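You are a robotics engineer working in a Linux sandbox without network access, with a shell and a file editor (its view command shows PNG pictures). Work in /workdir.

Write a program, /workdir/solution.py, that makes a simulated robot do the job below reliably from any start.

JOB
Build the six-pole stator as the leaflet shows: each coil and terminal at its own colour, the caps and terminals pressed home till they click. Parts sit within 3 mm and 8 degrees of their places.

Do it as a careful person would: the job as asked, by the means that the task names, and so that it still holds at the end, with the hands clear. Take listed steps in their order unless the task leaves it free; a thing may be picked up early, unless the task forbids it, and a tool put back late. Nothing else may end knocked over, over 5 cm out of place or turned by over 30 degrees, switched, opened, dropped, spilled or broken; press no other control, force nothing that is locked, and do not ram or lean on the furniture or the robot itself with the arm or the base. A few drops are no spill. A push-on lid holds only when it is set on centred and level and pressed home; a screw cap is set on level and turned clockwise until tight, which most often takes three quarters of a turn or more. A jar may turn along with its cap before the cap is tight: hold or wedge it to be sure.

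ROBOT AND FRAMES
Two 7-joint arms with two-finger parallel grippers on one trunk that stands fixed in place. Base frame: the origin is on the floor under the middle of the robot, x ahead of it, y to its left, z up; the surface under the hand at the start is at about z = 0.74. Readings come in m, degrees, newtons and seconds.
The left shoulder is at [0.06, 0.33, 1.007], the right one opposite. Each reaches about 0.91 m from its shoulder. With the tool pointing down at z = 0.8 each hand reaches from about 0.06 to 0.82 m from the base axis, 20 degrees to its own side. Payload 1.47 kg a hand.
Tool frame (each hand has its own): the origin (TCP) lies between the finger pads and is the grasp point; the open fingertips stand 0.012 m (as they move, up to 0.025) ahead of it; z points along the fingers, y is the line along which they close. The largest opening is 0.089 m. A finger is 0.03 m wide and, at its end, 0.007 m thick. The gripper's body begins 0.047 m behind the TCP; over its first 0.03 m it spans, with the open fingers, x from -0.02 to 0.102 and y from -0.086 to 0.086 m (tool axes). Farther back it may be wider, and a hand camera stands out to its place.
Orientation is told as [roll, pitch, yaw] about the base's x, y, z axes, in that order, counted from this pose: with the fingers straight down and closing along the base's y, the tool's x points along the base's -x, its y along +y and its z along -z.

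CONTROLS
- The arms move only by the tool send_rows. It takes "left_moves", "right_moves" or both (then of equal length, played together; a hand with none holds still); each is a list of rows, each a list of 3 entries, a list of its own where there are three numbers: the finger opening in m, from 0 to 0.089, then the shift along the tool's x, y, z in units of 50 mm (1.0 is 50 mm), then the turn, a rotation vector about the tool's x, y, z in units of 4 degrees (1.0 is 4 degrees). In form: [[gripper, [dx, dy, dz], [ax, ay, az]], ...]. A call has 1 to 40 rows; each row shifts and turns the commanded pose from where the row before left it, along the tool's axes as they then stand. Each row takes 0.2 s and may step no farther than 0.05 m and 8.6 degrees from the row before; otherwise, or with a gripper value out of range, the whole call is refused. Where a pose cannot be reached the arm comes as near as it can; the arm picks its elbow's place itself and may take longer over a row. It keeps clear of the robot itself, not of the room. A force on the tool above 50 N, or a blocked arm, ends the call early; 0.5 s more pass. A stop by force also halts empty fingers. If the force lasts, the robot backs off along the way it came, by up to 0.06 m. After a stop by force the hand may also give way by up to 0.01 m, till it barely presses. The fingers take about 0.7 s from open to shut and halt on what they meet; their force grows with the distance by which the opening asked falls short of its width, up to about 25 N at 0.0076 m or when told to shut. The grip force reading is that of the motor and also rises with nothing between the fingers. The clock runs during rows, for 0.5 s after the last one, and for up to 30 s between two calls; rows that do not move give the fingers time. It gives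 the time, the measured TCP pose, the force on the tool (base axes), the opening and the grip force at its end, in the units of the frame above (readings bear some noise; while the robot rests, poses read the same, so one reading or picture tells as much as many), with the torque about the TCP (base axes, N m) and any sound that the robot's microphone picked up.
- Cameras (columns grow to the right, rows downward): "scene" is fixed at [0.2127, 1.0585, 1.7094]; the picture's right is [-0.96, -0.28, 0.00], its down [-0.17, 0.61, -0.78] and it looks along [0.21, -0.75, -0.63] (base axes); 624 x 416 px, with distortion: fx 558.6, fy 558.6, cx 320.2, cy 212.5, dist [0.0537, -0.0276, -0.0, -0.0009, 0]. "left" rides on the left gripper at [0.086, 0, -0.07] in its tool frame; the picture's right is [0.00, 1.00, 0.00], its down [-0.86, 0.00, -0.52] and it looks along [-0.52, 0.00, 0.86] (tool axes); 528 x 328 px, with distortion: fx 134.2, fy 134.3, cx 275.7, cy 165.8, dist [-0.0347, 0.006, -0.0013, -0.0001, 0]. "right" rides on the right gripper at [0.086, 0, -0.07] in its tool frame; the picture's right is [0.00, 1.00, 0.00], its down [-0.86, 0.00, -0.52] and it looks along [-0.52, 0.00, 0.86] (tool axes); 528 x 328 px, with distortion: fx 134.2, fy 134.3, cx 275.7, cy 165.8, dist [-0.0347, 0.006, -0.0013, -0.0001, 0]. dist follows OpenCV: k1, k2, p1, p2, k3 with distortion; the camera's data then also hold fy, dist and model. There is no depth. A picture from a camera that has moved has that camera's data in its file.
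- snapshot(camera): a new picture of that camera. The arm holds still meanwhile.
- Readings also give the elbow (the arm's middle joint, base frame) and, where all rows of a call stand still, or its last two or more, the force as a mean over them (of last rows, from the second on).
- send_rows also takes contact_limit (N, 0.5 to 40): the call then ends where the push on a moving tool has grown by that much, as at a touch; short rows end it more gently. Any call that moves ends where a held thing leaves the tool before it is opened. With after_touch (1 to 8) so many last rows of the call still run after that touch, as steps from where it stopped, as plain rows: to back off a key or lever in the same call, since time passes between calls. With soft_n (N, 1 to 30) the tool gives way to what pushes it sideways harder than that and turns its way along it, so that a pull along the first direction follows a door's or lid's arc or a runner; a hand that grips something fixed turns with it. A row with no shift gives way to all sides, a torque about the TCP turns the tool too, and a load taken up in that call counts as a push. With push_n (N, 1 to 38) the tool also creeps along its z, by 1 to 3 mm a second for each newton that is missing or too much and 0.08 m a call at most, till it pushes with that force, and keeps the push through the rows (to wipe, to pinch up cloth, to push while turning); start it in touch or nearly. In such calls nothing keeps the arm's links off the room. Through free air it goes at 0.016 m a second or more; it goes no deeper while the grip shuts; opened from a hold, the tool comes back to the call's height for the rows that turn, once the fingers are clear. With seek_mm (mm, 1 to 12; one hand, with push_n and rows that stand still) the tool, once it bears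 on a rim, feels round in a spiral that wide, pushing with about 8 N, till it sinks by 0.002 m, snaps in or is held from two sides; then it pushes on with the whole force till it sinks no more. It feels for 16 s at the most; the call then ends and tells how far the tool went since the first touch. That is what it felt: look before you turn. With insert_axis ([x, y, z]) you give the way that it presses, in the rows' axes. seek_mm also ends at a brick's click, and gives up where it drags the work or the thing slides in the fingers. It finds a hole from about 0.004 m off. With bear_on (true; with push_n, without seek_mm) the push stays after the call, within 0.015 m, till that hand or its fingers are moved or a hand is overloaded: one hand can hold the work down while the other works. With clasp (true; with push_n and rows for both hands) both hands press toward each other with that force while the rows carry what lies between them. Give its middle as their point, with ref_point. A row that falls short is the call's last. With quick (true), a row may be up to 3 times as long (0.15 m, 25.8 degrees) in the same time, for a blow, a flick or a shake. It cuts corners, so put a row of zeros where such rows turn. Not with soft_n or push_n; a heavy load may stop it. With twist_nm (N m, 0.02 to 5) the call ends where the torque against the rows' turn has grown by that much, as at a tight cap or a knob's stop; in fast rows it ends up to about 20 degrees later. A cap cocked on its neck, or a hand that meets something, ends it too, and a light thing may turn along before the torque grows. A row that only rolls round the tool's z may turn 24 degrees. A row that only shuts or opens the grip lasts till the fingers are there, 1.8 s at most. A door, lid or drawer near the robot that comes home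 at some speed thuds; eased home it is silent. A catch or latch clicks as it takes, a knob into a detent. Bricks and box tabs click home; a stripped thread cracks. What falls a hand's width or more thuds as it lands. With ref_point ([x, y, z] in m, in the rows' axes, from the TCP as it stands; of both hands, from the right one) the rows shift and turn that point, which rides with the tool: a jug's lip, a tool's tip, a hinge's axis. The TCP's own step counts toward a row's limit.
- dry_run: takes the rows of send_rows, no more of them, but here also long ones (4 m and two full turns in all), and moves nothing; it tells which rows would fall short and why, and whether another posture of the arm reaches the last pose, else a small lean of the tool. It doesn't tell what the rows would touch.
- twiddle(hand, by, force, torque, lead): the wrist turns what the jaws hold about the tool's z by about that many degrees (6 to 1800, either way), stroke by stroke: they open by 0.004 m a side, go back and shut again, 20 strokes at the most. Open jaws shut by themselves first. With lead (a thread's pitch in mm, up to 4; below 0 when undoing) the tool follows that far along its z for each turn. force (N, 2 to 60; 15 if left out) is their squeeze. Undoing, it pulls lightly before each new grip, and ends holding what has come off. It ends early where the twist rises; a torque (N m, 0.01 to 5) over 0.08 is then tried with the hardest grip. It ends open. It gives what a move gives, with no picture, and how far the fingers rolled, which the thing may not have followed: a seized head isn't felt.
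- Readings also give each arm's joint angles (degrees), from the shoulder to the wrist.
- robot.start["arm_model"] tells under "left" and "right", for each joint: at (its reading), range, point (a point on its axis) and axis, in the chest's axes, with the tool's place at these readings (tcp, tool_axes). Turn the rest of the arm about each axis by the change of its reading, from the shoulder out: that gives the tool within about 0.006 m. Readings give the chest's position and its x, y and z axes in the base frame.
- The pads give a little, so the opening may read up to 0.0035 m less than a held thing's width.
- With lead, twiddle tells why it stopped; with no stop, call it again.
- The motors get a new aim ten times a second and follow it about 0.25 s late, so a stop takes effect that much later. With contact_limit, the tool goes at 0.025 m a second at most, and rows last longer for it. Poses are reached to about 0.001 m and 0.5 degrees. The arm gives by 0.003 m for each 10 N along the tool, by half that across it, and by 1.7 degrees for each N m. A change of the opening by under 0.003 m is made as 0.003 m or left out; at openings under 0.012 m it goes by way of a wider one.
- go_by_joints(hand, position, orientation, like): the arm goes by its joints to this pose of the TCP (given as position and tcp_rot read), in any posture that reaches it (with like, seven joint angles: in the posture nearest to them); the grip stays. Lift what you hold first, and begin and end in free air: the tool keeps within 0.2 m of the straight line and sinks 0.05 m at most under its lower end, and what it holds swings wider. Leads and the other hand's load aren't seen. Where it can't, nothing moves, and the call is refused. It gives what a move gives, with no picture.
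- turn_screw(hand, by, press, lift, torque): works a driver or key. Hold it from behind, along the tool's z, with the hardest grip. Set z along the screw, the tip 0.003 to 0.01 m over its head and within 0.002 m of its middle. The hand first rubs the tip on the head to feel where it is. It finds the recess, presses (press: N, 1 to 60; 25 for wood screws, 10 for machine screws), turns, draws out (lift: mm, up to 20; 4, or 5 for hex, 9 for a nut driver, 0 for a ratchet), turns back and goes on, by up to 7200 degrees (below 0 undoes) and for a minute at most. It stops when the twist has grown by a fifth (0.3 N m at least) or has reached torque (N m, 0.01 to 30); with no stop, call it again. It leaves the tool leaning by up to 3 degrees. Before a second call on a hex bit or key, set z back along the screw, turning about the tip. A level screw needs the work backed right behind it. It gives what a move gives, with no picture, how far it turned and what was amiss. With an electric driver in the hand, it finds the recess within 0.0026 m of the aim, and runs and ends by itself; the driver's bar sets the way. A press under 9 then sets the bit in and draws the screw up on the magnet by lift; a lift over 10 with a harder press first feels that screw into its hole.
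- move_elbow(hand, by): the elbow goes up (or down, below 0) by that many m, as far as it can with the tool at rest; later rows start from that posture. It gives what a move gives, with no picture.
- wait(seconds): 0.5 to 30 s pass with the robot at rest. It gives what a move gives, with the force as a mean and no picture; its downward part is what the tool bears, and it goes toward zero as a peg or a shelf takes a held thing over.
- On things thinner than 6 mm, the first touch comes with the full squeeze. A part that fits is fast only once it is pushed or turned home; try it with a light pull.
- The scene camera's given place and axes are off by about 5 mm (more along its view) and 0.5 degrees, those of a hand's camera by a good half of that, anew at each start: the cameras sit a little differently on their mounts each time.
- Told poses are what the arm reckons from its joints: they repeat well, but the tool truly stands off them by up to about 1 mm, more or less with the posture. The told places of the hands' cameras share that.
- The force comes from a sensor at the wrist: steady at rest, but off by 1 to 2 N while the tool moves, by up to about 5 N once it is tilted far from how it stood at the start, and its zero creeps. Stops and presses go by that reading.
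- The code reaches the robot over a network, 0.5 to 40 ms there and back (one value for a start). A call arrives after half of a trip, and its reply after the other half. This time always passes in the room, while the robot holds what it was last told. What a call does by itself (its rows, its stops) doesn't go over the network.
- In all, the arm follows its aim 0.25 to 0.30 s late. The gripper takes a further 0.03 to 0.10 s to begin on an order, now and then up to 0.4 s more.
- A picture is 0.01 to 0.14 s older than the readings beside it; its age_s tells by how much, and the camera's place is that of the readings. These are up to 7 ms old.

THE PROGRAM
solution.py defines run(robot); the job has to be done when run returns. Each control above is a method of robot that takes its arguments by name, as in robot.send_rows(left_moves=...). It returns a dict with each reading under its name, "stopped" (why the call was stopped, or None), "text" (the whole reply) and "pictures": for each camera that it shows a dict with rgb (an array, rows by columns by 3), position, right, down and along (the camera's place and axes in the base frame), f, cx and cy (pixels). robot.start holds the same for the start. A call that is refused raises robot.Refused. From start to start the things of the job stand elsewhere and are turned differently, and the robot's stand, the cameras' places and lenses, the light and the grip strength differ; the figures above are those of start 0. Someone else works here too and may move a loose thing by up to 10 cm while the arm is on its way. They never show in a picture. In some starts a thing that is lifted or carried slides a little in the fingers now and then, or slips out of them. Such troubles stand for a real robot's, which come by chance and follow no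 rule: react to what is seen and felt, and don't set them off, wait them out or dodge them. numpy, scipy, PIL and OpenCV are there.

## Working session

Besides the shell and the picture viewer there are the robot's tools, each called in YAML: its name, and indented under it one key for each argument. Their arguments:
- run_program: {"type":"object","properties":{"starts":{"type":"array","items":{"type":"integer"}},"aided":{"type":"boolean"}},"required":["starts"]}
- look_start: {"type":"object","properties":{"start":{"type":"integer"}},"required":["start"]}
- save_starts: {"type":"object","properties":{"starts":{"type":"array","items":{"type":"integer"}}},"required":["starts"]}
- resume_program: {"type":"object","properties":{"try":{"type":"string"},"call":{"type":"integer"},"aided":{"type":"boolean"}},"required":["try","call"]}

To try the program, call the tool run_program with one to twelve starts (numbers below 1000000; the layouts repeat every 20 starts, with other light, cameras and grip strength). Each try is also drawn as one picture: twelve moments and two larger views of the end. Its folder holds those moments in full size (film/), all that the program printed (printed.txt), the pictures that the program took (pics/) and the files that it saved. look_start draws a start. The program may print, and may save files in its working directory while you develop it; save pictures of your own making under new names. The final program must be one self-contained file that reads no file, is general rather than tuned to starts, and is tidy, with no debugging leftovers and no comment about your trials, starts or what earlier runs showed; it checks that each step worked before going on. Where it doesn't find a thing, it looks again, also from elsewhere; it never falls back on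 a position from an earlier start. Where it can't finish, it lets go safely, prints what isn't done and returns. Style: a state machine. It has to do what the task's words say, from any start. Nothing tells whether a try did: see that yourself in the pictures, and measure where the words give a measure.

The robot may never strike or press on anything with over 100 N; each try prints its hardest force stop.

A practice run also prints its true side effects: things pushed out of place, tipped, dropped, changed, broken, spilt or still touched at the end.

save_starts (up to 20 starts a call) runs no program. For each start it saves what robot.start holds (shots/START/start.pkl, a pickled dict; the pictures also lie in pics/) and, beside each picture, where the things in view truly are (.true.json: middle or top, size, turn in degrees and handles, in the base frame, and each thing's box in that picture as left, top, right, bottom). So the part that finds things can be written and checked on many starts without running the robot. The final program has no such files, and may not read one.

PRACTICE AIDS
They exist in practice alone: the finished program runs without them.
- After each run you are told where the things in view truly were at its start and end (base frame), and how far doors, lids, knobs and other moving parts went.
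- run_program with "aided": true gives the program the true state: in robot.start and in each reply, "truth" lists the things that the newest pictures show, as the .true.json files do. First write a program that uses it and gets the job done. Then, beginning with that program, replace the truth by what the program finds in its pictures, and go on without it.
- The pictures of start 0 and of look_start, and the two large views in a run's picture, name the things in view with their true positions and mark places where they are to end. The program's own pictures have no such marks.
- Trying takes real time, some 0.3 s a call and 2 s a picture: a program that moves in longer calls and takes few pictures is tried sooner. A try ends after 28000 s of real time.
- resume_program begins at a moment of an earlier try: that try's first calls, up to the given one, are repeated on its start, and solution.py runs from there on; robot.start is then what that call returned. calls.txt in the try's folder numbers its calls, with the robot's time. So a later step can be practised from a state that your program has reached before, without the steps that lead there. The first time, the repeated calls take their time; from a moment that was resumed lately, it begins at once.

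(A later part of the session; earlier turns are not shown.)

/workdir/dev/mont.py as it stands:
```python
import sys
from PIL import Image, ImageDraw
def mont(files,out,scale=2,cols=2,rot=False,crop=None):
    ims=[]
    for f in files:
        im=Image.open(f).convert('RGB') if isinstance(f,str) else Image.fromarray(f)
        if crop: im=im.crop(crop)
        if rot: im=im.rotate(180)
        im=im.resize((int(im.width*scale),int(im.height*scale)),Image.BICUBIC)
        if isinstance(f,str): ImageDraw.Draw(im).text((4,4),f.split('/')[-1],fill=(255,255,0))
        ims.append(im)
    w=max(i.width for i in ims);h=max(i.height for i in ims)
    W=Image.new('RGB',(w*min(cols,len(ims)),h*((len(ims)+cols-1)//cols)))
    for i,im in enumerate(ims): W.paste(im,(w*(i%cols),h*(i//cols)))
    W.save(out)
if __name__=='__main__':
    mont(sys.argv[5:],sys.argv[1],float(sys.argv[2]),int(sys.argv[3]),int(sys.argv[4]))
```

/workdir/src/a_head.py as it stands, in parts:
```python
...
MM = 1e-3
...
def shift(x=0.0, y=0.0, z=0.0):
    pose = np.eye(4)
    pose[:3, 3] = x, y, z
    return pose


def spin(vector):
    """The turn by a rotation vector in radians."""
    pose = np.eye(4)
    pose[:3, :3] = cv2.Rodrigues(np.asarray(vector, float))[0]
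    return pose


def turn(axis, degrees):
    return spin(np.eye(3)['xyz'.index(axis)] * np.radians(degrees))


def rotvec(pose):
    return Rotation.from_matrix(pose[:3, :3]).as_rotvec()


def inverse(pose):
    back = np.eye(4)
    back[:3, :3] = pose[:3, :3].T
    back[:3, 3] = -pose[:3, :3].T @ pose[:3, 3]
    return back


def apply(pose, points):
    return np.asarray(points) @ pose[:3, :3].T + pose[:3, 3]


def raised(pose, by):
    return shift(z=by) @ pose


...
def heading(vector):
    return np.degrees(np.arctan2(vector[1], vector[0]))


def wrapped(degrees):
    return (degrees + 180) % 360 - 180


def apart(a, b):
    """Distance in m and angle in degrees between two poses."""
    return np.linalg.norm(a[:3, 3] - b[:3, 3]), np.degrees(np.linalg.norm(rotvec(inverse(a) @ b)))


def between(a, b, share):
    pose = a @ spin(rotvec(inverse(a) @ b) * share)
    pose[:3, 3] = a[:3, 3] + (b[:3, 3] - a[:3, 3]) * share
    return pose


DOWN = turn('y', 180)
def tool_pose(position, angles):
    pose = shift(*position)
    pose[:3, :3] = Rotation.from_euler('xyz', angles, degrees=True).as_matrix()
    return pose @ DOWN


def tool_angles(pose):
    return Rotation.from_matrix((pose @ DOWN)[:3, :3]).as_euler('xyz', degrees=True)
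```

```bash
cd /workdir; cut -c1-210 runs/005_start1/printed.txt | head -48; tail -30 runs/005_start1/printed.txt | cut -c1-600
```

```text
right goal [ 0.62 -0.33  0.85] at [0.6211, -0.3303, 0.8506] [-0.1, 0.1, 0.2] F [0.1, 0.4, 0.3] w 0.0888 None t 2.4 []
go 2.4 [ 621.1 -330.3  850.6] [-0.1, 0.1, 0.2] [0.1, 0.4, 0.3] 0.0888 0.0 None [130.7, -42.1, -119.2, 101.6, -41.5, 62.1, -153.9]
step [0, 0, 0] (0, 0, 0) 3.1 [ 620.7 -330.7  850.1] [-0.1, -0.1, 0.1] [0.0, 0.1, 0.1] 0.0888 0.1 None [130.5, -42.0, -119.2, 101.9, -41.6, 61.8, -153.8]
step [0, 0, 0] (0, 0, 0) 3.9 [ 620.7 -330.7  850.1] [-0.1, -0.1, 0.1] [0.1, 0.1, 0.0] 0.0888 0.0 None [130.5, -42.0, -119.2, 101.9, -41.6, 61.8, -153.8]
step [0, 0, 0] (0, 0, 0) 4.6 [ 620.7 -330.6  850.1] [-0.1, -0.1, 0.1] [0.2, 0.1, 0.2] 0.0888 0.0 None [130.5, -42.0, -119.2, 101.9, -41.6, 61.8, -153.8]
wait 6.1 [ 620.7 -330.6  850.1] [-0.1, -0.1, 0.1] [-0.1, 0.5, 0.1] 0.0888 0.0 None [130.5, -42.0, -119.2, 101.9, -41.6, 61.8, -153.8]
step [0.3, 0, 0] (0, 0, 0) 6.9 [ 620.7 -330.7  850.1] [-0.1, -0.1, 0.1] [0.2, 0.4, 0.3] 0.0888 0.0 None [130.5, -42.0, -119.2, 101.9, -41.6, 61.8, -153.8]
step [0.3, 0, 0] (0, 0, 0) 7.6 [ 619.9 -330.5  850.2] [-0.1, -0.1, 0.1] [0.0, 0.4, 0.0] 0.0888 0.2 None [130.3, -41.8, -119.1, 102.2, -41.6, 61.7, -153.7]
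step [0.3, 0, 0] (0, 0, 0) 8.4 [ 619.8 -330.6  850.2] [-0.1, -0.1, 0.1] [0.0, 0.2, 0.2] 0.0888 0.0 None [130.3, -41.8, -119.1, 102.2, -41.6, 61.7, -153.7]
step [0.3, 0, 0] (0, 0, 0) 9.1 [ 619.8 -330.6  850.2] [-0.1, -0.1, 0.1] [0.2, 0.0, 0.2] 0.0888 0.0 None [130.3, -41.8, -119.1, 102.2, -41.6, 61.7, -153.7]
step [0.3, 0, 0] (0, 0, 0) 9.9 [ 619.8 -330.5  850.2] [-0.1, -0.1, 0.1] [0.2, 0.2, 0.0] 0.0888 0.0 None [130.3, -41.8, -119.1, 102.2, -41.6, 61.7, -153.7]
step [-0.3, 0, 0] (0, 0, 0) 10.6 [ 619.8 -330.6  850.2] [-0.1, -0.1, 0.1] [0.1, 0.2, -0.1] 0.0888 0.2 None [130.3, -41.8, -119.1, 102.2, -41.6, 61.7, -153.7]
step [-0.3, 0, 0] (0, 0, 0) 11.4 [ 619.8 -330.5  850.2] [-0.1, -0.1, 0.1] [0.0, -0.1, 0.0] 0.0888 0.1 None [130.3, -41.8, -119.1, 102.2, -41.6, 61.7, -153.7]
step [-0.3, 0, 0] (0, 0, 0) 12.1 [ 619.8 -330.6  850.2] [-0.1, -0.1, 0.1] [0.1, 0.2, 0.1] 0.0888 0.0 None [130.3, -41.8, -119.1, 102.2, -41.6, 61.7, -153.7]
step [-0.3, 0, 0] (0, 0, 0) 12.9 [ 620.7 -330.5  850. ] [-0.1, 0.0, 0.1] [-0.2, 0.0, 0.1] 0.0888 0.1 None [130.5, -42.0, -119.2, 101.9, -41.7, 61.8, -153.7]
step [-0.3, 0, 0] (0, 0, 0) 13.6 [ 620.6 -330.4  850.1] [-0.1, -0.1, 0.1] [0.0, 0.0, 0.0] 0.0888 0.1 None [130.5, -42.0, -119.1, 101.9, -41.7, 61.8, -153.7]
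step [0, 0.3, 0] (0, 0, 0) 14.3 [ 620.6 -330.5  850.1] [-0.1, -0.1, 0.1] [0.3, -0.1, 0.1] 0.0888 0.0 None [130.5, -42.0, -119.1, 101.9, -41.7, 61.8, -153.7]
step [0, 0.3, 0] (0, 0, 0) 15.1 [ 620.7 -330.5  850.1] [-0.1, -0.1, 0.1] [0.1, 0.1, -0.1] 0.0888 0.0 None [130.5, -42.0, -119.1, 101.9, -41.7, 61.8, -153.7]
step [0, 0.3, 0] (0, 0, 0) 15.8 [ 620.8 -329.2  850.2] [-0.1, -0.1, 0.1] [-0.2, -0.2, -0.1] 0.0888 0.0 None [130.6, -42.0, -119.1, 101.9, -41.7, 61.8, -153.6]
step [0, 0.3, 0] (0, 0, 0) 16.6 [ 620.8 -329.3  850.1] [-0.1, -0.1, 0.1] [0.3, 0.0, -0.1] 0.0888 0.0 None [130.6, -42.0, -119.1, 101.9, -41.7, 61.8, -153.6]
step [0, -0.3, 0] (0, 0, 0) 17.3 [ 620.8 -329.3  850.2] [-0.1, -0.1, 0.1] [0.0, -0.1, 0.0] 0.0888 0.1 None [130.6, -42.0, -119.1, 101.9, -41.7, 61.8, -153.6]
step [0, -0.3, 0] (0, 0, 0) 18.1 [ 620.8 -329.3  850.2] [-0.1, -0.1, 0.1] [0.2, -0.3, -0.1] 0.0888 0.0 None [130.6, -42.0, -119.1, 101.9, -41.7, 61.8, -153.6]
step [0, -0.3, 0] (0, 0, 0) 18.8 [ 620.7 -330.7  850. ] [-0.1, -0.1, 0.1] [-0.1, 0.0, 0.1] 0.0888 0.1 None [130.5, -42.0, -119.1, 101.9, -41.7, 61.8, -153.7]
step [0, -0.3, 0] (0, 0, 0) 19.6 [ 620.7 -330.6  849.9] [-0.1, -0.1, 0.1] [0.3, 0.0, 0.1] 0.0888 0.0 None [130.5, -42.0, -119.1, 101.9, -41.7, 61.8, -153.7]
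step [0, 0, 10] (0, 0, 0) 20.3 [ 621.2 -330.6  840.3] [-0.1, -0.1, 0.1] [0.1, -0.1, 0.1] 0.0888 0.1 None [130.9, -43.0, -119.8, 102.2, -42.7, 60.9, -153.2]
step [0, 0, -10] (0, 0, 0) 21.1 [ 620.6 -330.5  849.3] [-0.1, 0.0, 0.1] [0.0, -0.2, -0.3] 0.0888 0.1 None [130.4, -42.3, -118.9, 101.9, -42.1, 61.9, -153.5]
step [0, 0, 10] (0, 0, 0) 21.8 [ 620.4 -330.1  839.8] [-0.1, 0.0, 0.1] [0.1, 0.2, 0.1] 0.0888 0.1 None [131.3, -42.4, -120.6, 102.4, -42.0, 60.4, -153.5]
step [0, 0, -10] (0, 0, 0) 22.6 [ 621.  -330.3  850. ] [-0.1, -0.1, 0.1] [0.2, 0.3, -0.1] 0.0888 0.0 None [130.8, -41.7, -119.6, 101.9, -41.3, 61.6, -153.9]
step [0, 0, 10] (0, 0, 0) 23.9 [ 620.4 -330.8  840.5] [-0.1, -0.1, 0.1] [0.2, 0.3, 0.1] 0.0888 0.1 None [131.0, -42.6, -120.2, 102.4, -42.3, 60.7, -153.4]
step [0, 0, -10] (0, 0, 0) 25.3 [ 620.5 -330.7  849.6] [-0.1, -0.1, 0.1] [0.7, 0.0, 0.0] 0.0888 0.2 None [130.5, -41.9, -119.2, 102.0, -41.6, 61.7, -153.7]
step [0, 0, 0] [0.2, 0, 0] 26.0 [ 620.5 -330.7  849.6] [-0.1, -0.1, 0.1] [0.3, 0.0, 0.0] 0.0888 0.1 None [130.5, -41.9, -119.2, 102.0, -41.6, 61.7, -153.7]
step [0, 0, 0] [0.2, 0, 0] 26.8 [ 620.4 -330.4  849.6] [-0.6, -0.1, 0.1] [0.3, 0.3, -0.1] 0.0888 0.0 None [130.8, -41.8, -119.4, 102.0, -41.9, 61.8, -153.4]
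step [0, 0, 0] [0.2, 0, 0] 27.5 [ 620.5 -330.6  849.6] [-0.6, -0.1, 0.1] [0.3, 0.2, 0.0] 0.0888 0.1 None [130.8, -41.8, -119.4, 102.0, -41.9, 61.8, -153.4]
step [0, 0, 0] [0, 0, 0.3] 28.3 [ 620.4 -330.6  849.5] [-0.6, -0.1, -0.4] [0.0, 0.0, -0.5] 0.0888 0.0 None [130.9, -41.8, -119.5, 102.0, -41.9, 61.8, -152.9]
step [0, 0, 0] [0, 0, 0.3] 29.0 [ 620.5 -330.6  849.6] [-0.6, -0.1, -0.4] [0.0, 0.1, 0.1] 0.0888 0.0 None [130.9, -41.7, -119.5, 102.0, -41.9, 61.8, -153.0]
step [0, 0, 0] [0, 0, 0.3] 29.8 [ 620.4 -330.6  849.5] [-0.6, -0.1, -0.9] [0.1, 0.1, -0.2] 0.0888 0.0 None [130.9, -41.7, -119.5, 102.0, -41.8, 61.8, -152.5]
right goal [ 0.62  -0.33   0.775] at [0.62, -0.3302, 0.7753] [0.1, 0.2, -0.1] F [0.0, -0.1, 0.4] w 0.0888 None t 30.9 []
step [0, 0, 0] (0, 0, 0) 32.0 [ 620.2 -330.   775.8] [0.1, 0.1, -0.1] [0.4, 0.0, 0.2] 0.0888 0.0 None [134.2, -48.4, -125.7, 103.4, -48.0, 54.7, -150.2]
step [0, 0, 30] (0, 0, 0) 35.2 [ 620.2 -330.5  752.6] [0.0, 0.1, -0.1] [-0.3, 0.0, -0.1] 0.0888 0.0 stopped in row 13 (right hand): the force on the tool changed by as much as was asked; the commanded pose now 
time: 35.2
left_position: [0.4432, 0.1337, 1.012]
left_tcp_rot: [0.0, 0.0, 0.0]
left_contact_force: [-0.2, 0.0, -0.2]
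left_wrist_torque: [-0.01, -0.03, 0.0]
left_width: 0.0888
left_finger_force: 0.0
left_joint angles: [41.1, -9.2, -13.1, 119.2, -2.2, 69.7, -151.0]
left_elbow: [0.0709, 0.3371, 1.3039]
right_position: [0.5, -0.3002, 0.8998]
right_tcp_rot: [-0.2, 0.0, 119.9]
right_contact_force: [0.5, 0.2, 0.0]
right_wrist_torque: [-0.05, 0.07, 0.0]
right_width: 0.0
right_finger_force: 22.0
right_joint angles: [41.5, -0.9, -37.6, 129.5, -0.6, 51.0, 64.4]
right_elbow: [0.109, -0.329, 1.3011]
chest position: [-0.0, -0.0, 1.007]
chest axes: [[1.0, 0.0, 0.0], [0.0, 1.0, 0.0], [0.0, 0.0, 1.0]]
time: 81.5
left_position: [0.4431, 0.1337, 1.012]
left_tcp_rot: [0.0, 0.0, 0.0]
left_contact_force: [0.0, 0.1, -0.3]
left_wrist_torque: [-0.03, 0.01, 0.0]
left_width: 0.0888
left_finger_force: 0.0
left_joint angles: [41.1, -9.2, -13.1, 119.2, -2.2, 69.7, -151.0]
left_elbow: [0.0709, 0.3372, 1.3042]
right_position: [0.5001, -0.3001, 0.8999]
right_tcp_rot: [-0.2, 0.0, 120.0]
right_contact_force: [0.1, 0.1, 0.0]
right_wrist_torque: [-0.03, 0.01, 0.0]
right_width: 0.0
right_finger_force: 22.8
right_joint angles: [41.6, -0.9, -37.6, 129.5, -0.7, 51.0, 64.4]
right_elbow: [0.109, -0.329, 1.3011]
right hand out of reach, approached as far as the arm can: row 1
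chest position: [-0.0, -0.0, 1.007]
chest axes: [[1.0, 0.0, 0.0], [0.0, 1.0, 0.0], [0.0, 0.0, 1.0]]
```

```bash
cd /workdir && cat > src/b_arm.py <<'EOF'

# ------------------------------------------------------------------ the arms

OPEN = 0.089
TABLE = 0.74
FINGER_REACH = ([0.0, 0.012, 0.02, 0.03, 0.04, 0.06, 0.089], [0.0248, 0.0255, 0.0257, 0.0254, 0.0246, 0.0216, 0.0126])


def tip_ahead(opening):
    """How far the fingertips stand ahead of the TCP at this opening."""
    return float(np.interp(opening, *FINGER_REACH))


class Chain:
    """The joints of one arm: tells which poses are in reach, and in which posture."""

    def __init__(self, start, side):
        model = start['arm_model'][side]
        chest = shift(*start['chest position'])
        chest[:3, :3] = np.array(start['chest axes']).T
        self.zero = np.radians(model['at'])
        self.axes = np.array(model['axis']) @ chest[:3, :3].T
        self.axes /= np.linalg.norm(self.axes, axis=1)[:, None]
        self.points = apply(chest, model['point'])
        self.limits = np.radians(model['range']) + np.radians([8, -8])
        self.limits[3, 0] = np.radians(28)
        self.tool = tool_pose(start[side + '_position'], start[side + '_tcp_rot'])
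        self.shoulder = self.points[0]
        self.sense = np.sign(self.axes[0, 2])

    def forward(self, joints):
        """The tool's pose, and each joint's axis and a point on it."""
        pose, axes, points = np.eye(4), [], []
        for axis, point, angle in zip(self.axes, self.points, joints - self.zero):
            axes.append(pose[:3, :3] @ axis)
            points.append(pose[:3, :3] @ point + pose[:3, 3])
            step = spin(axis * angle)
            step[:3, 3] = point - step[:3, :3] @ point
            pose = pose @ step
        return pose @ self.tool, np.array(axes), np.array(points)

    def solve(self, goal):
        """Joint angles with the elbow up that reach the pose well within the limits, or None."""
        wrist = goal[:3, 3] - 0.247 * goal[:3, 2] - self.shoulder
        if np.linalg.norm(wrist) > 0.72:
            return None
        joints = np.radians([self.sense * heading(wrist), 15, 0, 110, 0, 50, 0])
        joints[6] = rotvec(inverse(self.forward(joints)[0]) @ goal)[2] * self.sense
        weight = np.array([1, 1, 0.15, 1, 1, 1, 1])
        for _ in range(30):
            pose, axes, points = self.forward(joints)
            error = np.r_[goal[:3, 3] - pose[:3, 3], 0.3 * pose[:3, :3] @ rotvec(inverse(pose) @ goal)]
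            if np.linalg.norm(error) < 2e-4:
                joints[6] = np.radians(wrapped(np.degrees(joints[6])))
                return joints if np.all((joints > self.limits[:, 0]) & (joints < self.limits[:, 1])) else None
            jacobian = np.c_[np.cross(axes, pose[:3, 3] - points), 0.3 * axes].T * weight
            step = weight * (jacobian.T @ np.linalg.solve(jacobian @ jacobian.T + 2e-4 * np.eye(6), error))
            joints = joints + step / max(1, np.abs(step).max() / 0.5)
        return None


class Arm:
    """One arm with its gripper. `aim` is the commanded pose, `pose` the measured one."""

    def __init__(self, robot, side):
        self.robot, self.side = robot, side
        self.chain = Chain(robot.start, side)
        self.opening = OPEN
        self.note(robot.start)
        self.aim = self.pose

    def note(self, reply):
        def reading(name):
            return reply[f'{self.side}_{name}']
        self.pose = tool_pose(reading('position'), reading('tcp_rot'))
        self.force = np.array(reply.get(f'{self.side}_mean force', reading('contact_force')), float)
        self.width = reading('width')
        self.joints = np.radians(reading('joint angles'))
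        self.text, self.stopped = reply['text'], reply['stopped']
        self.reply = reply

    def send(self, rows, **options):
        self.note(self.robot.send_rows(**{self.side + '_moves': rows}, **options))

    def rows_to(self, goal, stride, angle):
        distance, degrees = apart(self.aim, goal)
        count = int(max(1, np.ceil(distance / stride), np.ceil(degrees / angle)))
        poses = [between(self.aim, goal, i / count) for i in range(count + 1)]
        steps = [inverse(a) @ b for a, b in zip(poses, poses[1:])]
        self.aim = goal
        return [[self.opening, (s[:3, 3] / 0.05).tolist(), (np.degrees(rotvec(s)) / 4).tolist()] for s in steps]

    def still(self, count):
        return [[self.opening, [0, 0, 0], [0, 0, 0]]] * count

    def move(self, *goals, stride=0.035, angle=7.5, rest=1, **options):
        """Goes through the poses in straight lines. Tells whether nothing stopped the arm."""
        rows = [row for goal in goals for row in self.rows_to(goal, stride, angle)] + self.still(rest)
        for first in range(0, len(rows), 40):
            self.send(rows[first:first + 40], **options)
            if self.stopped:
                self.aim = self.pose
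                return False
        return True

    def grip(self, opening):
        self.opening = float(opening)
        self.send(self.still(3))

    def jump(self, goal):
        """Goes to the pose by the joints, in the elbow-up posture."""
        joints = self.chain.solve(goal)
        like = {} if joints is None else {'like': np.degrees(joints).tolist()}
        self.note(self.robot.go_by_joints(hand=self.side, position=goal[:3, 3].tolist(),
                                          orientation=tool_angles(goal).tolist(), **like))
        self.aim = goal
EOF
cat > dev/reach.py <<'EOF'
import pickle,json,time
for f in ('a_head','b_arm'): exec(open(f'/workdir/src/{f}.py').read())
np.set_printoptions(precision=1,suppress=True,linewidth=170)
s=pickle.load(open('/workdir/shots/1/start.pkl','rb'))
for side in('left','right'):
    c=Chain(s,side); t=time.time()
    for yaw in range(-180,180,30):
        q=c.solve(tool_pose([0.47,-0.03,0.85],[0,0,yaw])); print(side,yaw,None if q is None else np.degrees(q))
    print(time.time()-t)
    for z in (0.77,0.82,0.86,0.93,1.0,1.05):
        ok=[r for r in np.arange(0.1,0.8,0.005) if c.solve(tool_pose([0.06+r,c.shoulder[1],z],[0,0,180])) is not None]
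        print(z,min(ok),max(ok))
    for lean in (-45,-30,15,30,45,60):
        ok=[r for r in np.arange(0.1,0.98,0.01) if c.solve(tool_pose([0.06+r,c.shoulder[1],0.8],[0,lean,180])) is not None]
        print('lean',lean,min(ok),max(ok))
EOF
python3 dev/reach.py
```

```text
left -180 [ 41.3  22.   -0.  108.2   0.   49.8  41.3]
left -150 [ 41.2  22.   -0.  108.2   0.   49.8  71.2]
left -120 [ 41.2  22.   -0.  108.3   0.   49.7 101.2]
left -90 [ 41.2  22.   -0.  108.3   0.   49.7 131.2]
left -60 [ 41.2  21.9  -0.  108.4   0.   49.7 161.2]
left -30 None
left 0 [  41.3   21.9    0.   108.4   -0.    49.6 -138.7]
left 30 [  41.3   21.9    0.   108.4   -0.    49.7 -108.7]
left 60 [ 41.3  22.    0.  108.3  -0.   49.7 -78.7]
left 90 [ 41.3  22.    0.  108.3  -0.   49.7 -48.7]
left 120 [ 41.3  22.   -0.  108.2  -0.   49.8 -18.7]
left 150 [ 41.3  22.   -0.  108.2  -0.   49.8  11.3]
0.01058816909790039
0.77 0.2550000000000001 0.7150000000000005
0.82 0.24500000000000013 0.7150000000000005
0.86 0.2200000000000001 0.7100000000000005
0.93 0.12000000000000002 0.6950000000000005
1.0 0.1 0.6750000000000005
1.05 0.1 0.6550000000000005
lean -45 0.1 0.5199999999999998
lean -30 0.12 0.5799999999999997
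lean 15 0.3199999999999999 0.7799999999999997
lean 30 0.3699999999999999 0.8299999999999996
lean 45 0.3899999999999999 0.8699999999999996
lean 60 0.3999999999999998 0.8799999999999996
right -180 [ 36.2  15.7   0.  117.5   0.1  46.8  36.2]
right -150 [ 36.2  15.7   0.  117.5   0.   46.8   6.2]
right -120 [ 36.2  15.7   0.  117.6  -0.   46.8 -23.8]
right -90 [ 36.2  15.7   0.  117.6  -0.   46.8 -53.8]
right -60 [ 36.2  15.6   0.  117.6  -0.   46.8 -83.7]
right -30 [  36.2   15.6    0.   117.6   -0.    46.7 -113.8]
right 0 [  36.2   15.6    0.   117.7   -0.    46.7 -143.8]
right 30 None
right 60 [ 36.2  15.6  -0.  117.6   0.   46.7 156.2]
right 90 [ 36.2  15.7  -0.  117.6   0.   46.7 126.1]
right 120 [ 36.2  15.7   0.  117.6   0.1  46.7  96.1]
right 150 [ 36.2  15.7   0.  117.5   0.1  46.8  66.1]
0.010038614273071289
0.77 0.2550000000000001 0.7150000000000005
0.82 0.24500000000000013 0.7150000000000005
0.86 0.2200000000000001 0.7100000000000005
0.93 0.12000000000000002 0.6950000000000005
1.0 0.1 0.6750000000000005
1.05 0.1 0.6550000000000005
lean -45 0.1 0.5199999999999998
lean -30 0.12 0.5799999999999997
lean 15 0.3199999999999999 0.7799999999999997
lean 30 0.3699999999999999 0.8299999999999996
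lean 45 0.3899999999999999 0.8699999999999996
lean 60 0.3999999999999998 0.8799999999999996
```

```bash
cd /workdir && cat > dev/exp.py <<'EOF'

import pickle
np.set_printoptions(precision=1,suppress=True,linewidth=190)
SHOTS=[]
def snap(arm,tag=''):
    r=arm.robot.snapshot(camera=arm.side)
    SHOTS.append(dict(tag=tag,cam=arm.side,pic=r['pictures'][arm.side],truth=r.get('truth'),last={k:v for k,v in arm.reply.items() if k not in('pictures','truth')}))
    pickle.dump(SHOTS,open('shots.pkl','wb'))
    return r
def show(arm,tag,ref=None):
    p=arm.pose if ref is None else inverse(ref)@arm.pose
    f=arm.force if ref is None else ref[:3,:3].T@arm.force
    print(tag,'t',arm.reply['time'],p[:3,3]*1e3,tool_angles(p),'F',f,'T',arm.reply[arm.side+'_wrist_torque'],'w',arm.width,(arm.stopped or '')[:70],[l for l in arm.text.split('\n') if not l.startswith(('left_','right_','chest','time','stopped'))])
def T(x,y,z,yaw): return tool_pose([x,y,z],[0,0,yaw])
def yawpath(arm,goal):
    q=arm.chain.solve(goal); d=np.degrees((q[6]-arm.joints[6])-(q[0]-arm.joints[0]))*-arm.chain.sense
    a=wrapped(heading(goal[:3,0])-heading(arm.aim[:3,0])); a+=360*round((d-a)/360)
    out=[]
    for i in (1,2):
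        p=turn('z',a*i/3)@arm.aim; p[:3,3]=arm.aim[:3,3]+(goal[:3,3]-arm.aim[:3,3])*i/3; out.append(p)
    return out+[goal]
EOF
cat > dev/e4.py <<'EOF'
def run(robot):
    L=Arm(robot,'left'); R=Arm(robot,'right')
    R.jump(T(0.3,-0.45,1.0,-90))
    H=shift(0.4696,-0.030,TABLE)
    coil=shift(0.438,0.111,TABLE)@turn('z',-124)@shift(-0.0015)
    G=shift(z=0.056+0.0257)@turn('z',180)@DOWN
    L.jump(raised(coil@G,0.1)); show(L,'hover'); L.grip(0.035)
    L.move(raised(coil@G,0.02)); snap(L,'pre'); L.move(coil@G,stride=0.01); show(L,'down',coil); snap(L,'at')
    L.grip(0.0); show(L,'grip',coil); snap(L,'held0')
    L.move(raised(coil@G,0.1)); show(L,'lift',coil); snap(L,'held1')
    S=H@turn('z',90)@shift(0.0472,0,0.006)
    L.move(*yawpath(L,raised(S@G,0.094))); show(L,'over',S); snap(L,'over')
    for dx,dy in ((0,0),(0,1),(0,-1),(0,2),(0,-2),(1,0),(-1,0),(2,0),(-2,0),(-3,0),(0,0)):
        P=S@shift(dx*MM,dy*MM)@G
        L.move(raised(P,0.05)); L.move(raised(P,0.047)); show(L,f'--- {dx} {dy}',S)
        if (dx,dy)==(0,0): snap(L,'mouth')
        L.move(raised(P,-0.003),stride=0.005,contact_limit=6); show(L,'in',S)
        if (dx,dy)==(0,0): snap(L,'in')
        L.move(raised(L.aim,0.05+P[2,3]-L.aim[2,3]),stride=0.01); show(L,'out',S)
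    snap(L,'end')
EOF
cat > mk.sh <<'EOF'
#!/bin/bash
cd /workdir; cat "$@" > solution.py; python3 -c "import ast;ast.parse(open('solution.py').read())"
EOF
chmod +x mk.sh; ./mk.sh src/a_head.py src/b_arm.py dev/exp.py dev/e4.py
```

```text
(no output)
```

run_program:
  starts: [1]
  aided: true

```text
start 1: the program ran to its end; ended at 77 s after 62 calls; force stops 0; side effects: st pole is still touched; picture: runs/006_start1/film.png
truly, at the start (base frame, m): yellow-topped pole coil middle [0.292, 0.081, 0.774], turned 46.0 degrees; green-topped pole coil middle [0.371, 0.246, 0.774], turned 108.0 degrees; red-topped pole coil middle [0.299, 0.354, 0.774], turned -151.0 degrees; yellow-topped pole coil middle [0.438, 0.111, 0.774], turned -124.0 degrees; green-topped pole coil middle [0.339, 0.16, 0.774], turned 13.0 degrees; red-topped pole coil middle [0.439, 0.353, 0.774], turned 53.0 degrees; cream pole wedge middle [0.48, 0.204, 0.774], turned 137.0 degrees; cream pole wedge middle [0.289, -0.079, 0.774], turned -19.0 degrees; cream pole wedge middle [0.342, 0.025, 0.774], turned 80.0 degrees; cream pole wedge middle [0.643, 0.364, 0.774], turned 112.0 degrees; cream pole wedge middle [0.494, 0.154, 0.774], turned 27.0 degrees; cream pole wedge middle [0.622, 0.088, 0.774], turned -127.0 degrees; black connection ring middle [0.506, -0.232, 0.747], turned -100.0 degrees; white push cap middle [0.444, -0.391, 0.747], turned 79.0 degrees; white push cap middle [0.391, -0.388, 0.747], turned 162.0 degrees; white push cap middle [0.522, -0.358, 0.747], turned -175.0 degrees
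truly, at the end (base frame, m): yellow-topped pole coil middle [0.292, 0.081, 0.774], turned 46.0 degrees; red-topped pole coil middle [0.299, 0.354, 0.774], turned -151.0 degrees; yellow-topped pole coil middle [0.47, 0.019, 0.831], turned 90.0 degrees; green-topped pole coil middle [0.339, 0.16, 0.774], turned 13.0 degrees; cream pole wedge middle [0.289, -0.079, 0.774], turned -19.0 degrees; cream pole wedge middle [0.342, 0.025, 0.774], turned 80.0 degrees; cream pole wedge middle [0.643, 0.364, 0.774], turned 112.0 degrees; cream pole wedge middle [0.494, 0.154, 0.774], turned 27.0 degrees; cream pole wedge middle [0.622, 0.088, 0.774], turned -127.0 degrees; black connection ring middle [0.506, -0.232, 0.747], turned -100.0 degrees; white push cap middle [0.444, -0.391, 0.747], turned 79.0 degrees; white push cap middle [0.391, -0.388, 0.747], turned 162.0 degrees; white push cap middle [0.522, -0.358, 0.747], turned -175.0 degrees; yellow phase terminal middle [0.35, -0.287, 0.764], turned -90.0 degrees; green phase terminal middle [0.304, -0.171, 0.747], turned 86.0 degrees; red phase terminal middle [0.35, -0.245, 0.764], turned -90.0 degrees
7 -0.4 80.9] [  0.1   0.1 179.9] F [0.4 0.2 1.4] T [-0.02, -0.01, 0.0] w 0.0199  ["left joints allow a turn about the tool's z of: [340.0, -80.0]"]
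out t 54.5 [ -1.3   0.5 132. ] [  0.    0.2 179.9] F [ 0.1  0.1 -2.5] T [-0.02, -0.02, 0.0] w 0.0199  ["left joints allow a turn about the tool's z of: [310.0, -50.0]"]
--- 2 0 t 56.4 [  1.4   0.3 129.2] [  0.    0.2 179.9] F [ 0.2  0.2 -2.2] T [-0.05, -0.03, -0.01] w 0.0199  ["left joints allow a turn about the tool's z of: [310.0, -50.0]"]
in t 59.3 [ 0.3  0.1 80.7] [  0.1  -0.1 179.8] F [-3.  -0.4 -1. ] T [-0.22, -0.05, 0.03] w 0.0199  ["left joints allow a turn about the tool's z of: [340.0, -90.0]"]
out t 61.3 [  2.3   0.  133. ] [  0.    0.2 179.9] F [-0.1  0.1 -2.3] T [0.01, -0.01, -0.01] w 0.0199  ["left joints allow a turn about the tool's z of: [310.0, -50.0]"]
--- -2 0 t 63.1 [ -2.4   0.  129.5] [  0.    0.2 179.9] F [ 0.2  0.2 -2.2] T [-0.04, -0.02, 0.0] w 0.0199  ["left joints allow a turn about the tool's z of: [310.0, -50.0]"]
in t 64.8 [ -1.8  -0.4 114.7] [  0.    0.2 179.9] F [ 0.6 -0.3 -2.2] T [0.0, -0.08, -0.02] w 0.0199 stopped in row 6 (left hand): the force on the tool changed by as much ["left joints allow a turn about the tool's z of: [340.0, -50.0]"]
out t 66.0 [ -2.1   0.4 131.9] [  0.    0.2 179.9] F [ 0.   0.  -2.6] T [-0.01, 0.01, -0.01] w 0.0199  ["left joints allow a turn about the tool's z of: [310.0, -50.0]"]
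--- -3 0 t 67.8 [ -3.1   1.2 127.9] [  0.    0.2 179.9] F [ 0.1  0.  -2.3] T [-0.03, -0.01, -0.01] w 0.0199  ["left joints allow a turn about the tool's z of: [310.0, -50.0]"]
in t 69.4 [ -3.4   0.7 116.7] [  0.    0.2 179.9] F [ 0.2  0.1 -2.3] T [-0.04, -0.01, 0.0] w 0.0199 stopped in row 5 (left hand): the force on the tool changed by as much ["left joints allow a turn about the tool's z of: [310.0, -50.0]"]
out t 70.5 [ -3.3   0.3 132. ] [  0.    0.2 179.9] F [ 0.3  0.  -2.3] T [-0.05, 0.01, -0.01] w 0.0199  ["left joints allow a turn about the tool's z of: [310.0, -50.0]"]
--- 0 0 t 72.5 [  0.2  -0.2 129. ] [  0.   -0.3 179.9] F [ 0.3  0.2 -2.5] T [-0.06, -0.03, 0.0] w 0.0199  ["left joints allow a turn about the tool's z of: [310.0, -50.0]"]
in t 75.4 [-0.1 -0.7 80.7] [  0.1  -0.4 179.9] F [0.6 0.6 2. ] T [-0.03, -0.03, 0.0] w 0.0199  ["left joints allow a turn about the tool's z of: [340.0, -90.0]"]
out t 77.4 [  0.5  -0.3 132.2] [  0.   -0.3 179.9] F [ 0.2  0.2 -2.5] T [-0.04, -0.02, -0.01] w 0.0199  ["left joints allow a turn about the tool's z of: [310.0, -50.0]"]
```

```bash
cd /workdir; sed 's/\["left joints.*//' runs/006_start1/printed.txt | cut -c1-150; ls runs/006_start1/pics; cat > dev/sh.py <<'EOF'
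import sys,pickle; sys.path.insert(0,'/workdir/dev')
from mont import mont
S=pickle.load(open(sys.argv[1]+'/shots.pkl','rb'))
idx=[int(i) for i in sys.argv[4].split(',')] if len(sys.argv)>4 and sys.argv[4]!='all' else range(len(S))
crop=tuple(int(v) for v in sys.argv[5].split(',')) if len(sys.argv)>5 else None
print([(i,S[i]['tag']) for i in idx])
mont([S[i]['pic']['rgb'] for i in idx],'/tmp/a.png',float(sys.argv[2]),int(sys.argv[3]),True,crop)
EOF
python3 dev/sh.py runs/006_start1 2.2 3 0,1,2,3,4,5,6,8,9 156,40,396,260
```

```text
hover t 4.6 [438.5 112.2 921.5] [ 0.3 -0.1 55.8] F [0.  0.2 0.1] T [-0.04, 0.01, 0.0] w 0.0888  []
down t 8.8 [-0.2 -0.4 81.6] [  0.1  -0.1 179.8] F [-0.1 -0.1  0. ] T [-0.02, 0.0, 0.0] w 0.0348  
grip t 10.4 [-0.1 -0.3 81.8] [  0.1  -0.1 179.8] F [0.  0.3 0.1] T [-0.02, 0.0, 0.0] w 0.0199  
lift t 11.7 [  0.1  -0.6 181.4] [  0.2  -0.  179.8] F [-0.3  0.1 -2.2] T [-0.03, 0.04, -0.01] w 0.0199  
over t 18.5 [  0.1   0.1 175.4] [ -0.1  -0.2 179.9] F [ 0.1  0.3 -2.2] T [-0.01, -0.04, 0.0] w 0.0199  
--- 0 0 t 20.6 [ -0.2   0.7 128.4] [ -0.1  -0.2 179.9] F [ 0.1  0.2 -2.2] T [-0.02, -0.03, 0.0] w 0.0199  
in t 22.1 [ -0.5   0.3 117.4] [ -0.1  -0.2 179.9] F [ 0.1  0.1 -2.2] T [-0.02, -0.01, -0.01] w 0.0199 stopped in row 4 (left hand): the force on the t
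out t 23.2 [ -0.1  -0.1 131.6] [ -0.1  -0.2 179.9] F [ 0.4  0.  -2.4] T [-0.06, -0.01, -0.02] w 0.0199  
--- 0 1 t 25.1 [ -0.1   1.  128.8] [ -0.1   0.3 179.9] F [ 0.3  0.3 -1.9] T [-0.05, -0.04, -0.01] w 0.0199  
in t 26.6 [ -0.4   0.9 117.4] [ -0.1   0.1 179.9] F [-1.6 -0.  -2.8] T [-0.19, -0.07, 0.03] w 0.0199 stopped in row 5 (left hand): the force on the to
out t 27.8 [  0.3   1.1 131.7] [ -0.1   0.3 179.9] F [ 0.1  0.4 -2.1] T [-0.02, -0.06, -0.02] w 0.0199  
--- 0 -1 t 29.7 [  1.3  -1.2 128.5] [ -0.1   0.3 179.9] F [ 0.2  0.2 -2. ] T [-0.03, -0.03, -0.01] w 0.0199  
in t 32.7 [ 0.3 -0.8 81.4] [  0.4  -0.  179.9] F [-1.8 -0.3 -2.3] T [-0.06, -0.03, 0.0] w 0.0199 stopped in row 12 (left hand): the force on the tool 
out t 34.7 [  0.7  -0.7 132. ] [  0.4   0.1 179.9] F [-0.2  0.2 -2.2] T [0.02, -0.03, -0.01] w 0.0199  
--- 0 2 t 36.6 [  0.1   1.6 129.1] [ -0.2   0.1 179.9] F [ 0.2  0.4 -2.3] T [-0.05, -0.05, 0.0] w 0.0199  
in t 38.1 [  0.    1.7 117.6] [ -0.2   0.1 179.9] F [-0.   0.2 -2.2] T [-0.01, -0.03, -0.01] w 0.0199 stopped in row 5 (left hand): the force on the t
out t 39.2 [  0.1   1.7 131.3] [ -0.1   0.1 179.9] F [ 0.1  0.1 -2.3] T [-0.03, -0.02, -0.01] w 0.0199  
--- 0 -2 t 41.1 [  0.4  -1.8 128.8] [  0.3  -0.4 179.9] F [ 0.1 -0.1 -2.2] T [-0.01, 0.01, 0.0] w 0.0199  
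in t 42.6 [ -0.6  -2.7 117.2] [  0.3  -0.5 179.9] F [ 0.   0.  -2.1] T [-0.09, -0.01, 0.0] w 0.0199 stopped in row 5 (left hand): the force on the too
out t 43.8 [  0.3  -2.  131.4] [  0.3  -0.4 179.9] F [ 0.1  0.1 -2.4] T [-0.01, -0.01, -0.01] w 0.0199  
--- 1 0 t 45.7 [  1.9   0.5 128.6] [  -0.2    0.1 -179.6] F [ 0.3  0.  -2. ] T [-0.04, 0.0, -0.01] w 0.0199  
in t 46.7 [  1.8   0.4 126. ] [  -0.2    0.1 -179.6] F [ 0.2  0.2 -2.2] T [-0.02, -0.05, -0.01] w 0.0199 stopped in row 3 (left hand): the force on th
out t 47.7 [  1.7   0.5 131.7] [  -0.2    0.1 -179.6] F [-0.   0.2 -2.4] T [0.0, -0.03, 0.0] w 0.0199  
--- -1 0 t 49.6 [ -1.3   0.5 129.2] [ -0.2   0.1 179.9] F [ 0.2  0.1 -2.1] T [-0.04, -0.01, 0.0] w 0.0199  
in t 52.5 [-0.7 -0.4 80.9] [  0.1   0.1 179.9] F [0.4 0.2 1.4] T [-0.02, -0.01, 0.0] w 0.0199  
out t 54.5 [ -1.3   0.5 132. ] [  0.    0.2 179.9] F [ 0.1  0.1 -2.5] T [-0.02, -0.02, 0.0] w 0.0199  
--- 2 0 t 56.4 [  1.4   0.3 129.2] [  0.    0.2 179.9] F [ 0.2  0.2 -2.2] T [-0.05, -0.03, -0.01] w 0.0199  
in t 59.3 [ 0.3  0.1 80.7] [  0.1  -0.1 179.8] F [-3.  -0.4 -1. ] T [-0.22, -0.05, 0.03] w 0.0199  
out t 61.3 [  2.3   0.  133. ] [  0.    0.2 179.9] F [-0.1  0.1 -2.3] T [0.01, -0.01, -0.01] w 0.0199  
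--- -2 0 t 63.1 [ -2.4   0.  129.5] [  0.    0.2 179.9] F [ 0.2  0.2 -2.2] T [-0.04, -0.02, 0.0] w 0.0199  
in t 64.8 [ -1.8  -0.4 114.7] [  0.    0.2 179.9] F [ 0.6 -0.3 -2.2] T [0.0, -0.08, -0.02] w 0.0199 stopped in row 6 (left hand): the force on the too
out t 66.0 [ -2.1   0.4 131.9] [  0.    0.2 179.9] F [ 0.   0.  -2.6] T [-0.01, 0.01, -0.01] w 0.0199  
--- -3 0 t 67.8 [ -3.1   1.2 127.9] [  0.    0.2 179.9] F [ 0.1  0.  -2.3] T [-0.03, -0.01, -0.01] w 0.0199  
in t 69.4 [ -3.4   0.7 116.7] [  0.    0.2 179.9] F [ 0.2  0.1 -2.3] T [-0.04, -0.01, 0.0] w 0.0199 stopped in row 5 (left hand): the force on the too
out t 70.5 [ -3.3   0.3 132. ] [  0.    0.2 179.9] F [ 0.3  0.  -2.3] T [-0.05, 0.01, -0.01] w 0.0199  
--- 0 0 t 72.5 [  0.2  -0.2 129. ] [  0.   -0.3 179.9] F [ 0.3  0.2 -2.5] T [-0.06, -0.03, 0.0] w 0.0199  
in t 75.4 [-0.1 -0.7 80.7] [  0.1  -0.4 179.9] F [0.6 0.6 2. ] T [-0.03, -0.03, 0.0] w 0.0199  
out t 77.4 [  0.5  -0.3 132.2] [  0.   -0.3 179.9] F [ 0.2  0.2 -2.5] T [-0.04, -0.02, -0.01] w 0.0199  
000_left.json
000_left.png
000_right.json
000_right.png
000_scene.json
000_scene.png
006_left.json
006_left.png
008_left.json
008_left.png
010_left.json
010_left.png
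013_left.json
013_left.png
016_left.json
016_left.png
019_left.json
019_left.png
021_left.json
021_left.png
070_left.json
070_left.png
072_left.json
072_left.png
075_left.json
075_left.png
[(0, 'pre'), (1, 'at'), (2, 'held0'), (3, 'held1'), (4, 'over'), (5, 'mouth'), (6, 'in'), (8, 'in'), (9, 'end')]
```

View /tmp/a.png

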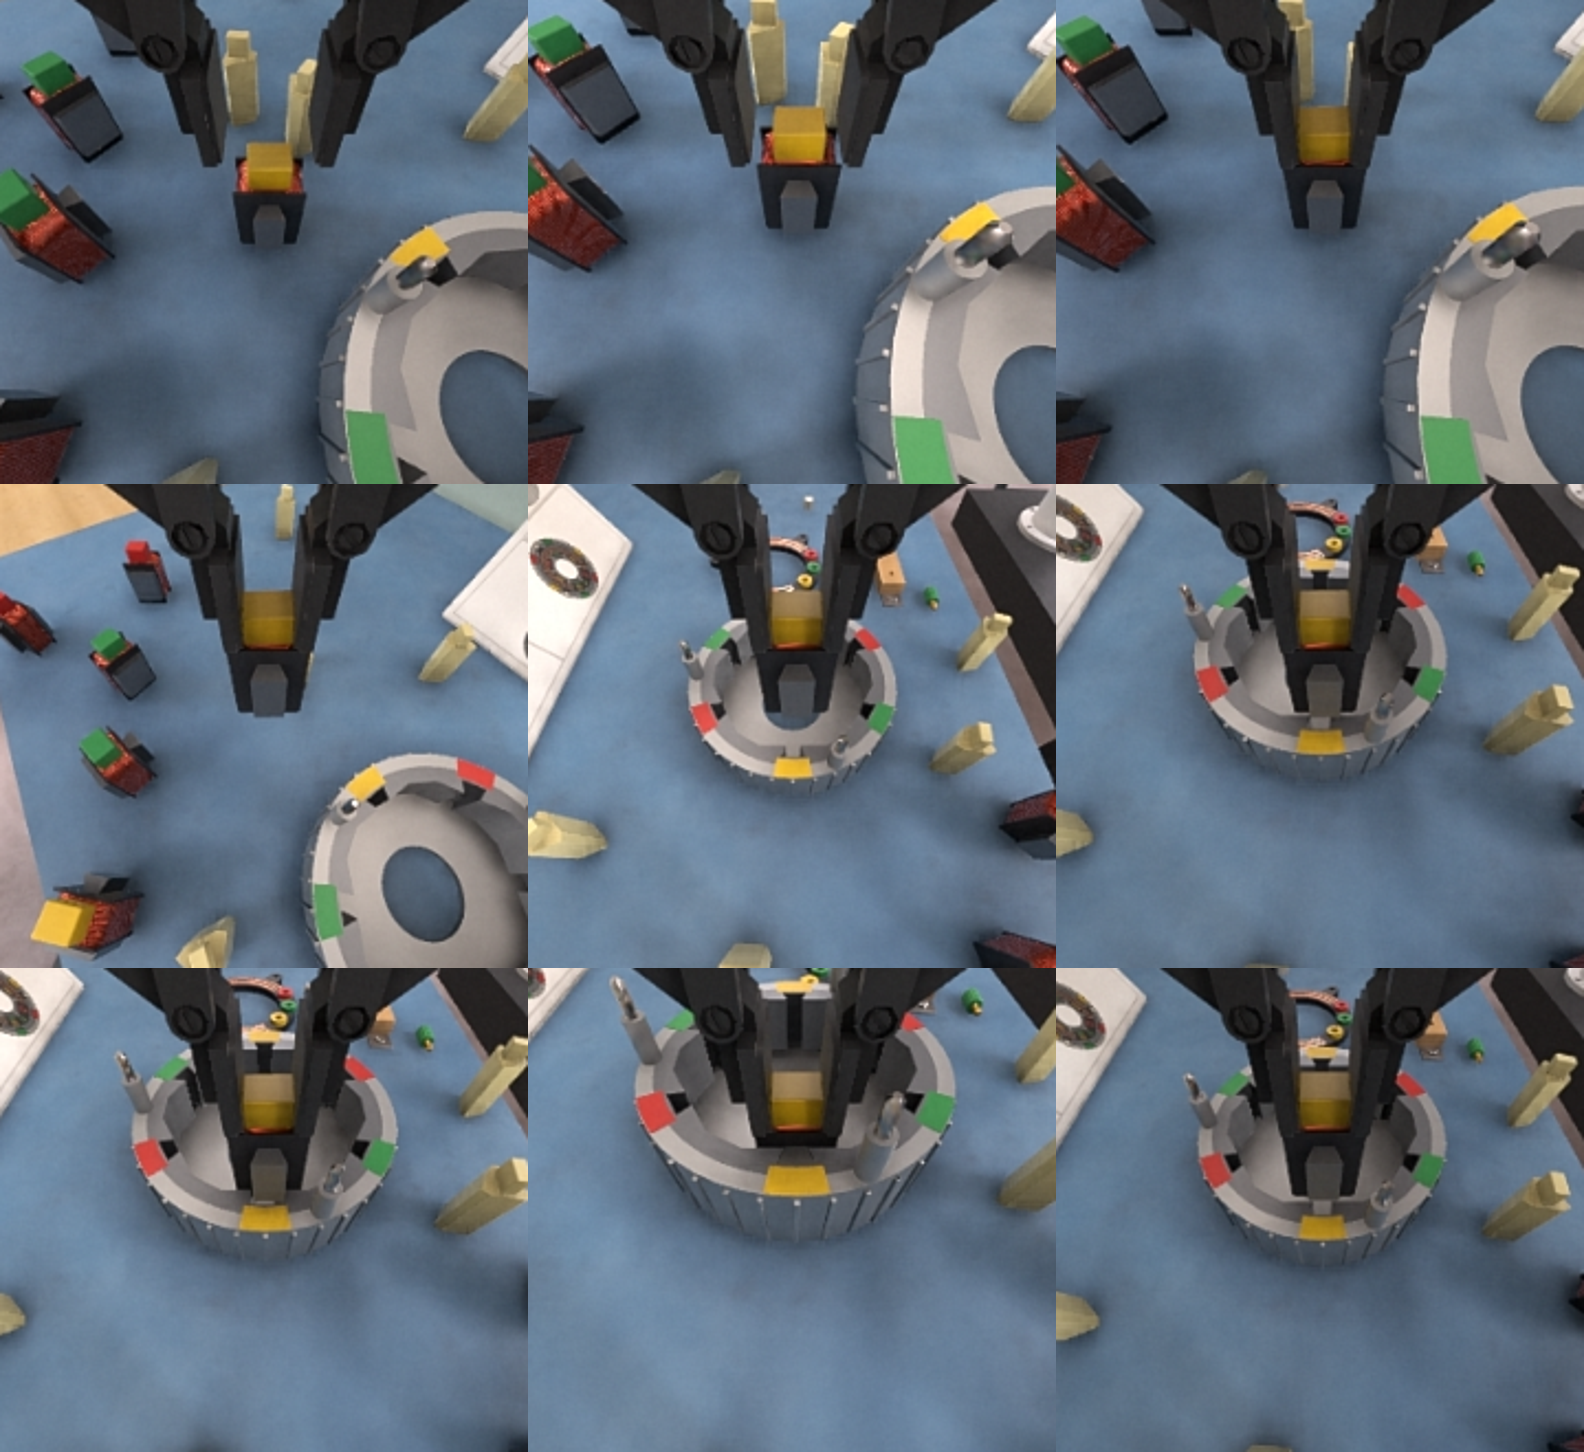

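```bash
cd /workdir && sed -i "s/'time','stopped'))/'time','stopped','left joints','right joints'))/" dev/exp.py && cat > dev/e5.py <<'EOF'
def run(robot):
    L=Arm(robot,'left'); R=Arm(robot,'right')
    R.jump(T(0.3,-0.45,1.0,-90))
    H=shift(0.4696,-0.030,TABLE)
    coil=shift(0.438,0.111,TABLE)@turn('z',-124)@shift(-0.0015)
    G=shift(z=0.056+0.0257)@turn('z',180)@DOWN
    L.jump(raised(coil@G,0.1)); L.grip(0.035)
    L.move(raised(coil@G,0.02)); L.move(coil@G,stride=0.01)
    L.grip(0.0)
    L.move(raised(coil@G,0.1)); snap(L,'held1')
    S=H@turn('z',90)@shift(0.0472,0,0.006)
    L.move(*yawpath(L,raised(S@G,0.094))); show(L,'over',S)
    for dx,dy in ((-1,0),(-1,1.5),(-1,-2),(-2.5,0),(-2,2),(2.5,1)):
        P=S@shift(dx*MM,dy*MM)@G
        L.move(raised(P,0.05)); L.move(raised(P,0.047)); show(L,f'--- {dx} {dy}',S)
        L.move(raised(P,-0.003),stride=0.005,contact_limit=4); show(L,'touch',S)
        L.send(L.still(2),push_n=10,seek_mm=4); print(L.stopped); show(L,'seek',S); L.aim=L.pose
        L.send(L.still(1)); show(L,'rest',S)
        L.move(raised(L.aim,0.05+P[2,3]-L.aim[2,3]),stride=0.01); show(L,'out',S)
        snap(L,'out')
    L.jump(raised(S@G,0.12))
    for dx,dy in ((-2,0),(-2,1.5),(-2,-2),(-2,1),(-2,-1)):
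        P=S@shift(dx*MM,dy*MM)@G
        L.move(raised(P,0.05)); L.move(raised(P,0.039),stride=0.005); show(L,f'--- {dx} {dy}',S)
        L.move(raised(S@shift(0.003,dy*MM)@G,0.039),stride=0.001,contact_limit=2); show(L,'side',S)
        L.move(raised(L.aim,-0.042),stride=0.005,contact_limit=5); show(L,'touch',S)
        L.send(L.still(2),push_n=10,seek_mm=3); show(L,'seek',S); L.aim=L.pose
        L.move(raised(L.aim,0.05+P[2,3]-L.aim[2,3]),stride=0.01); show(L,'out',S)
    snap(L,'end')
EOF
./mk.sh src/a_head.py src/b_arm.py dev/exp.py dev/e5.py
```

```text
(no output)
```

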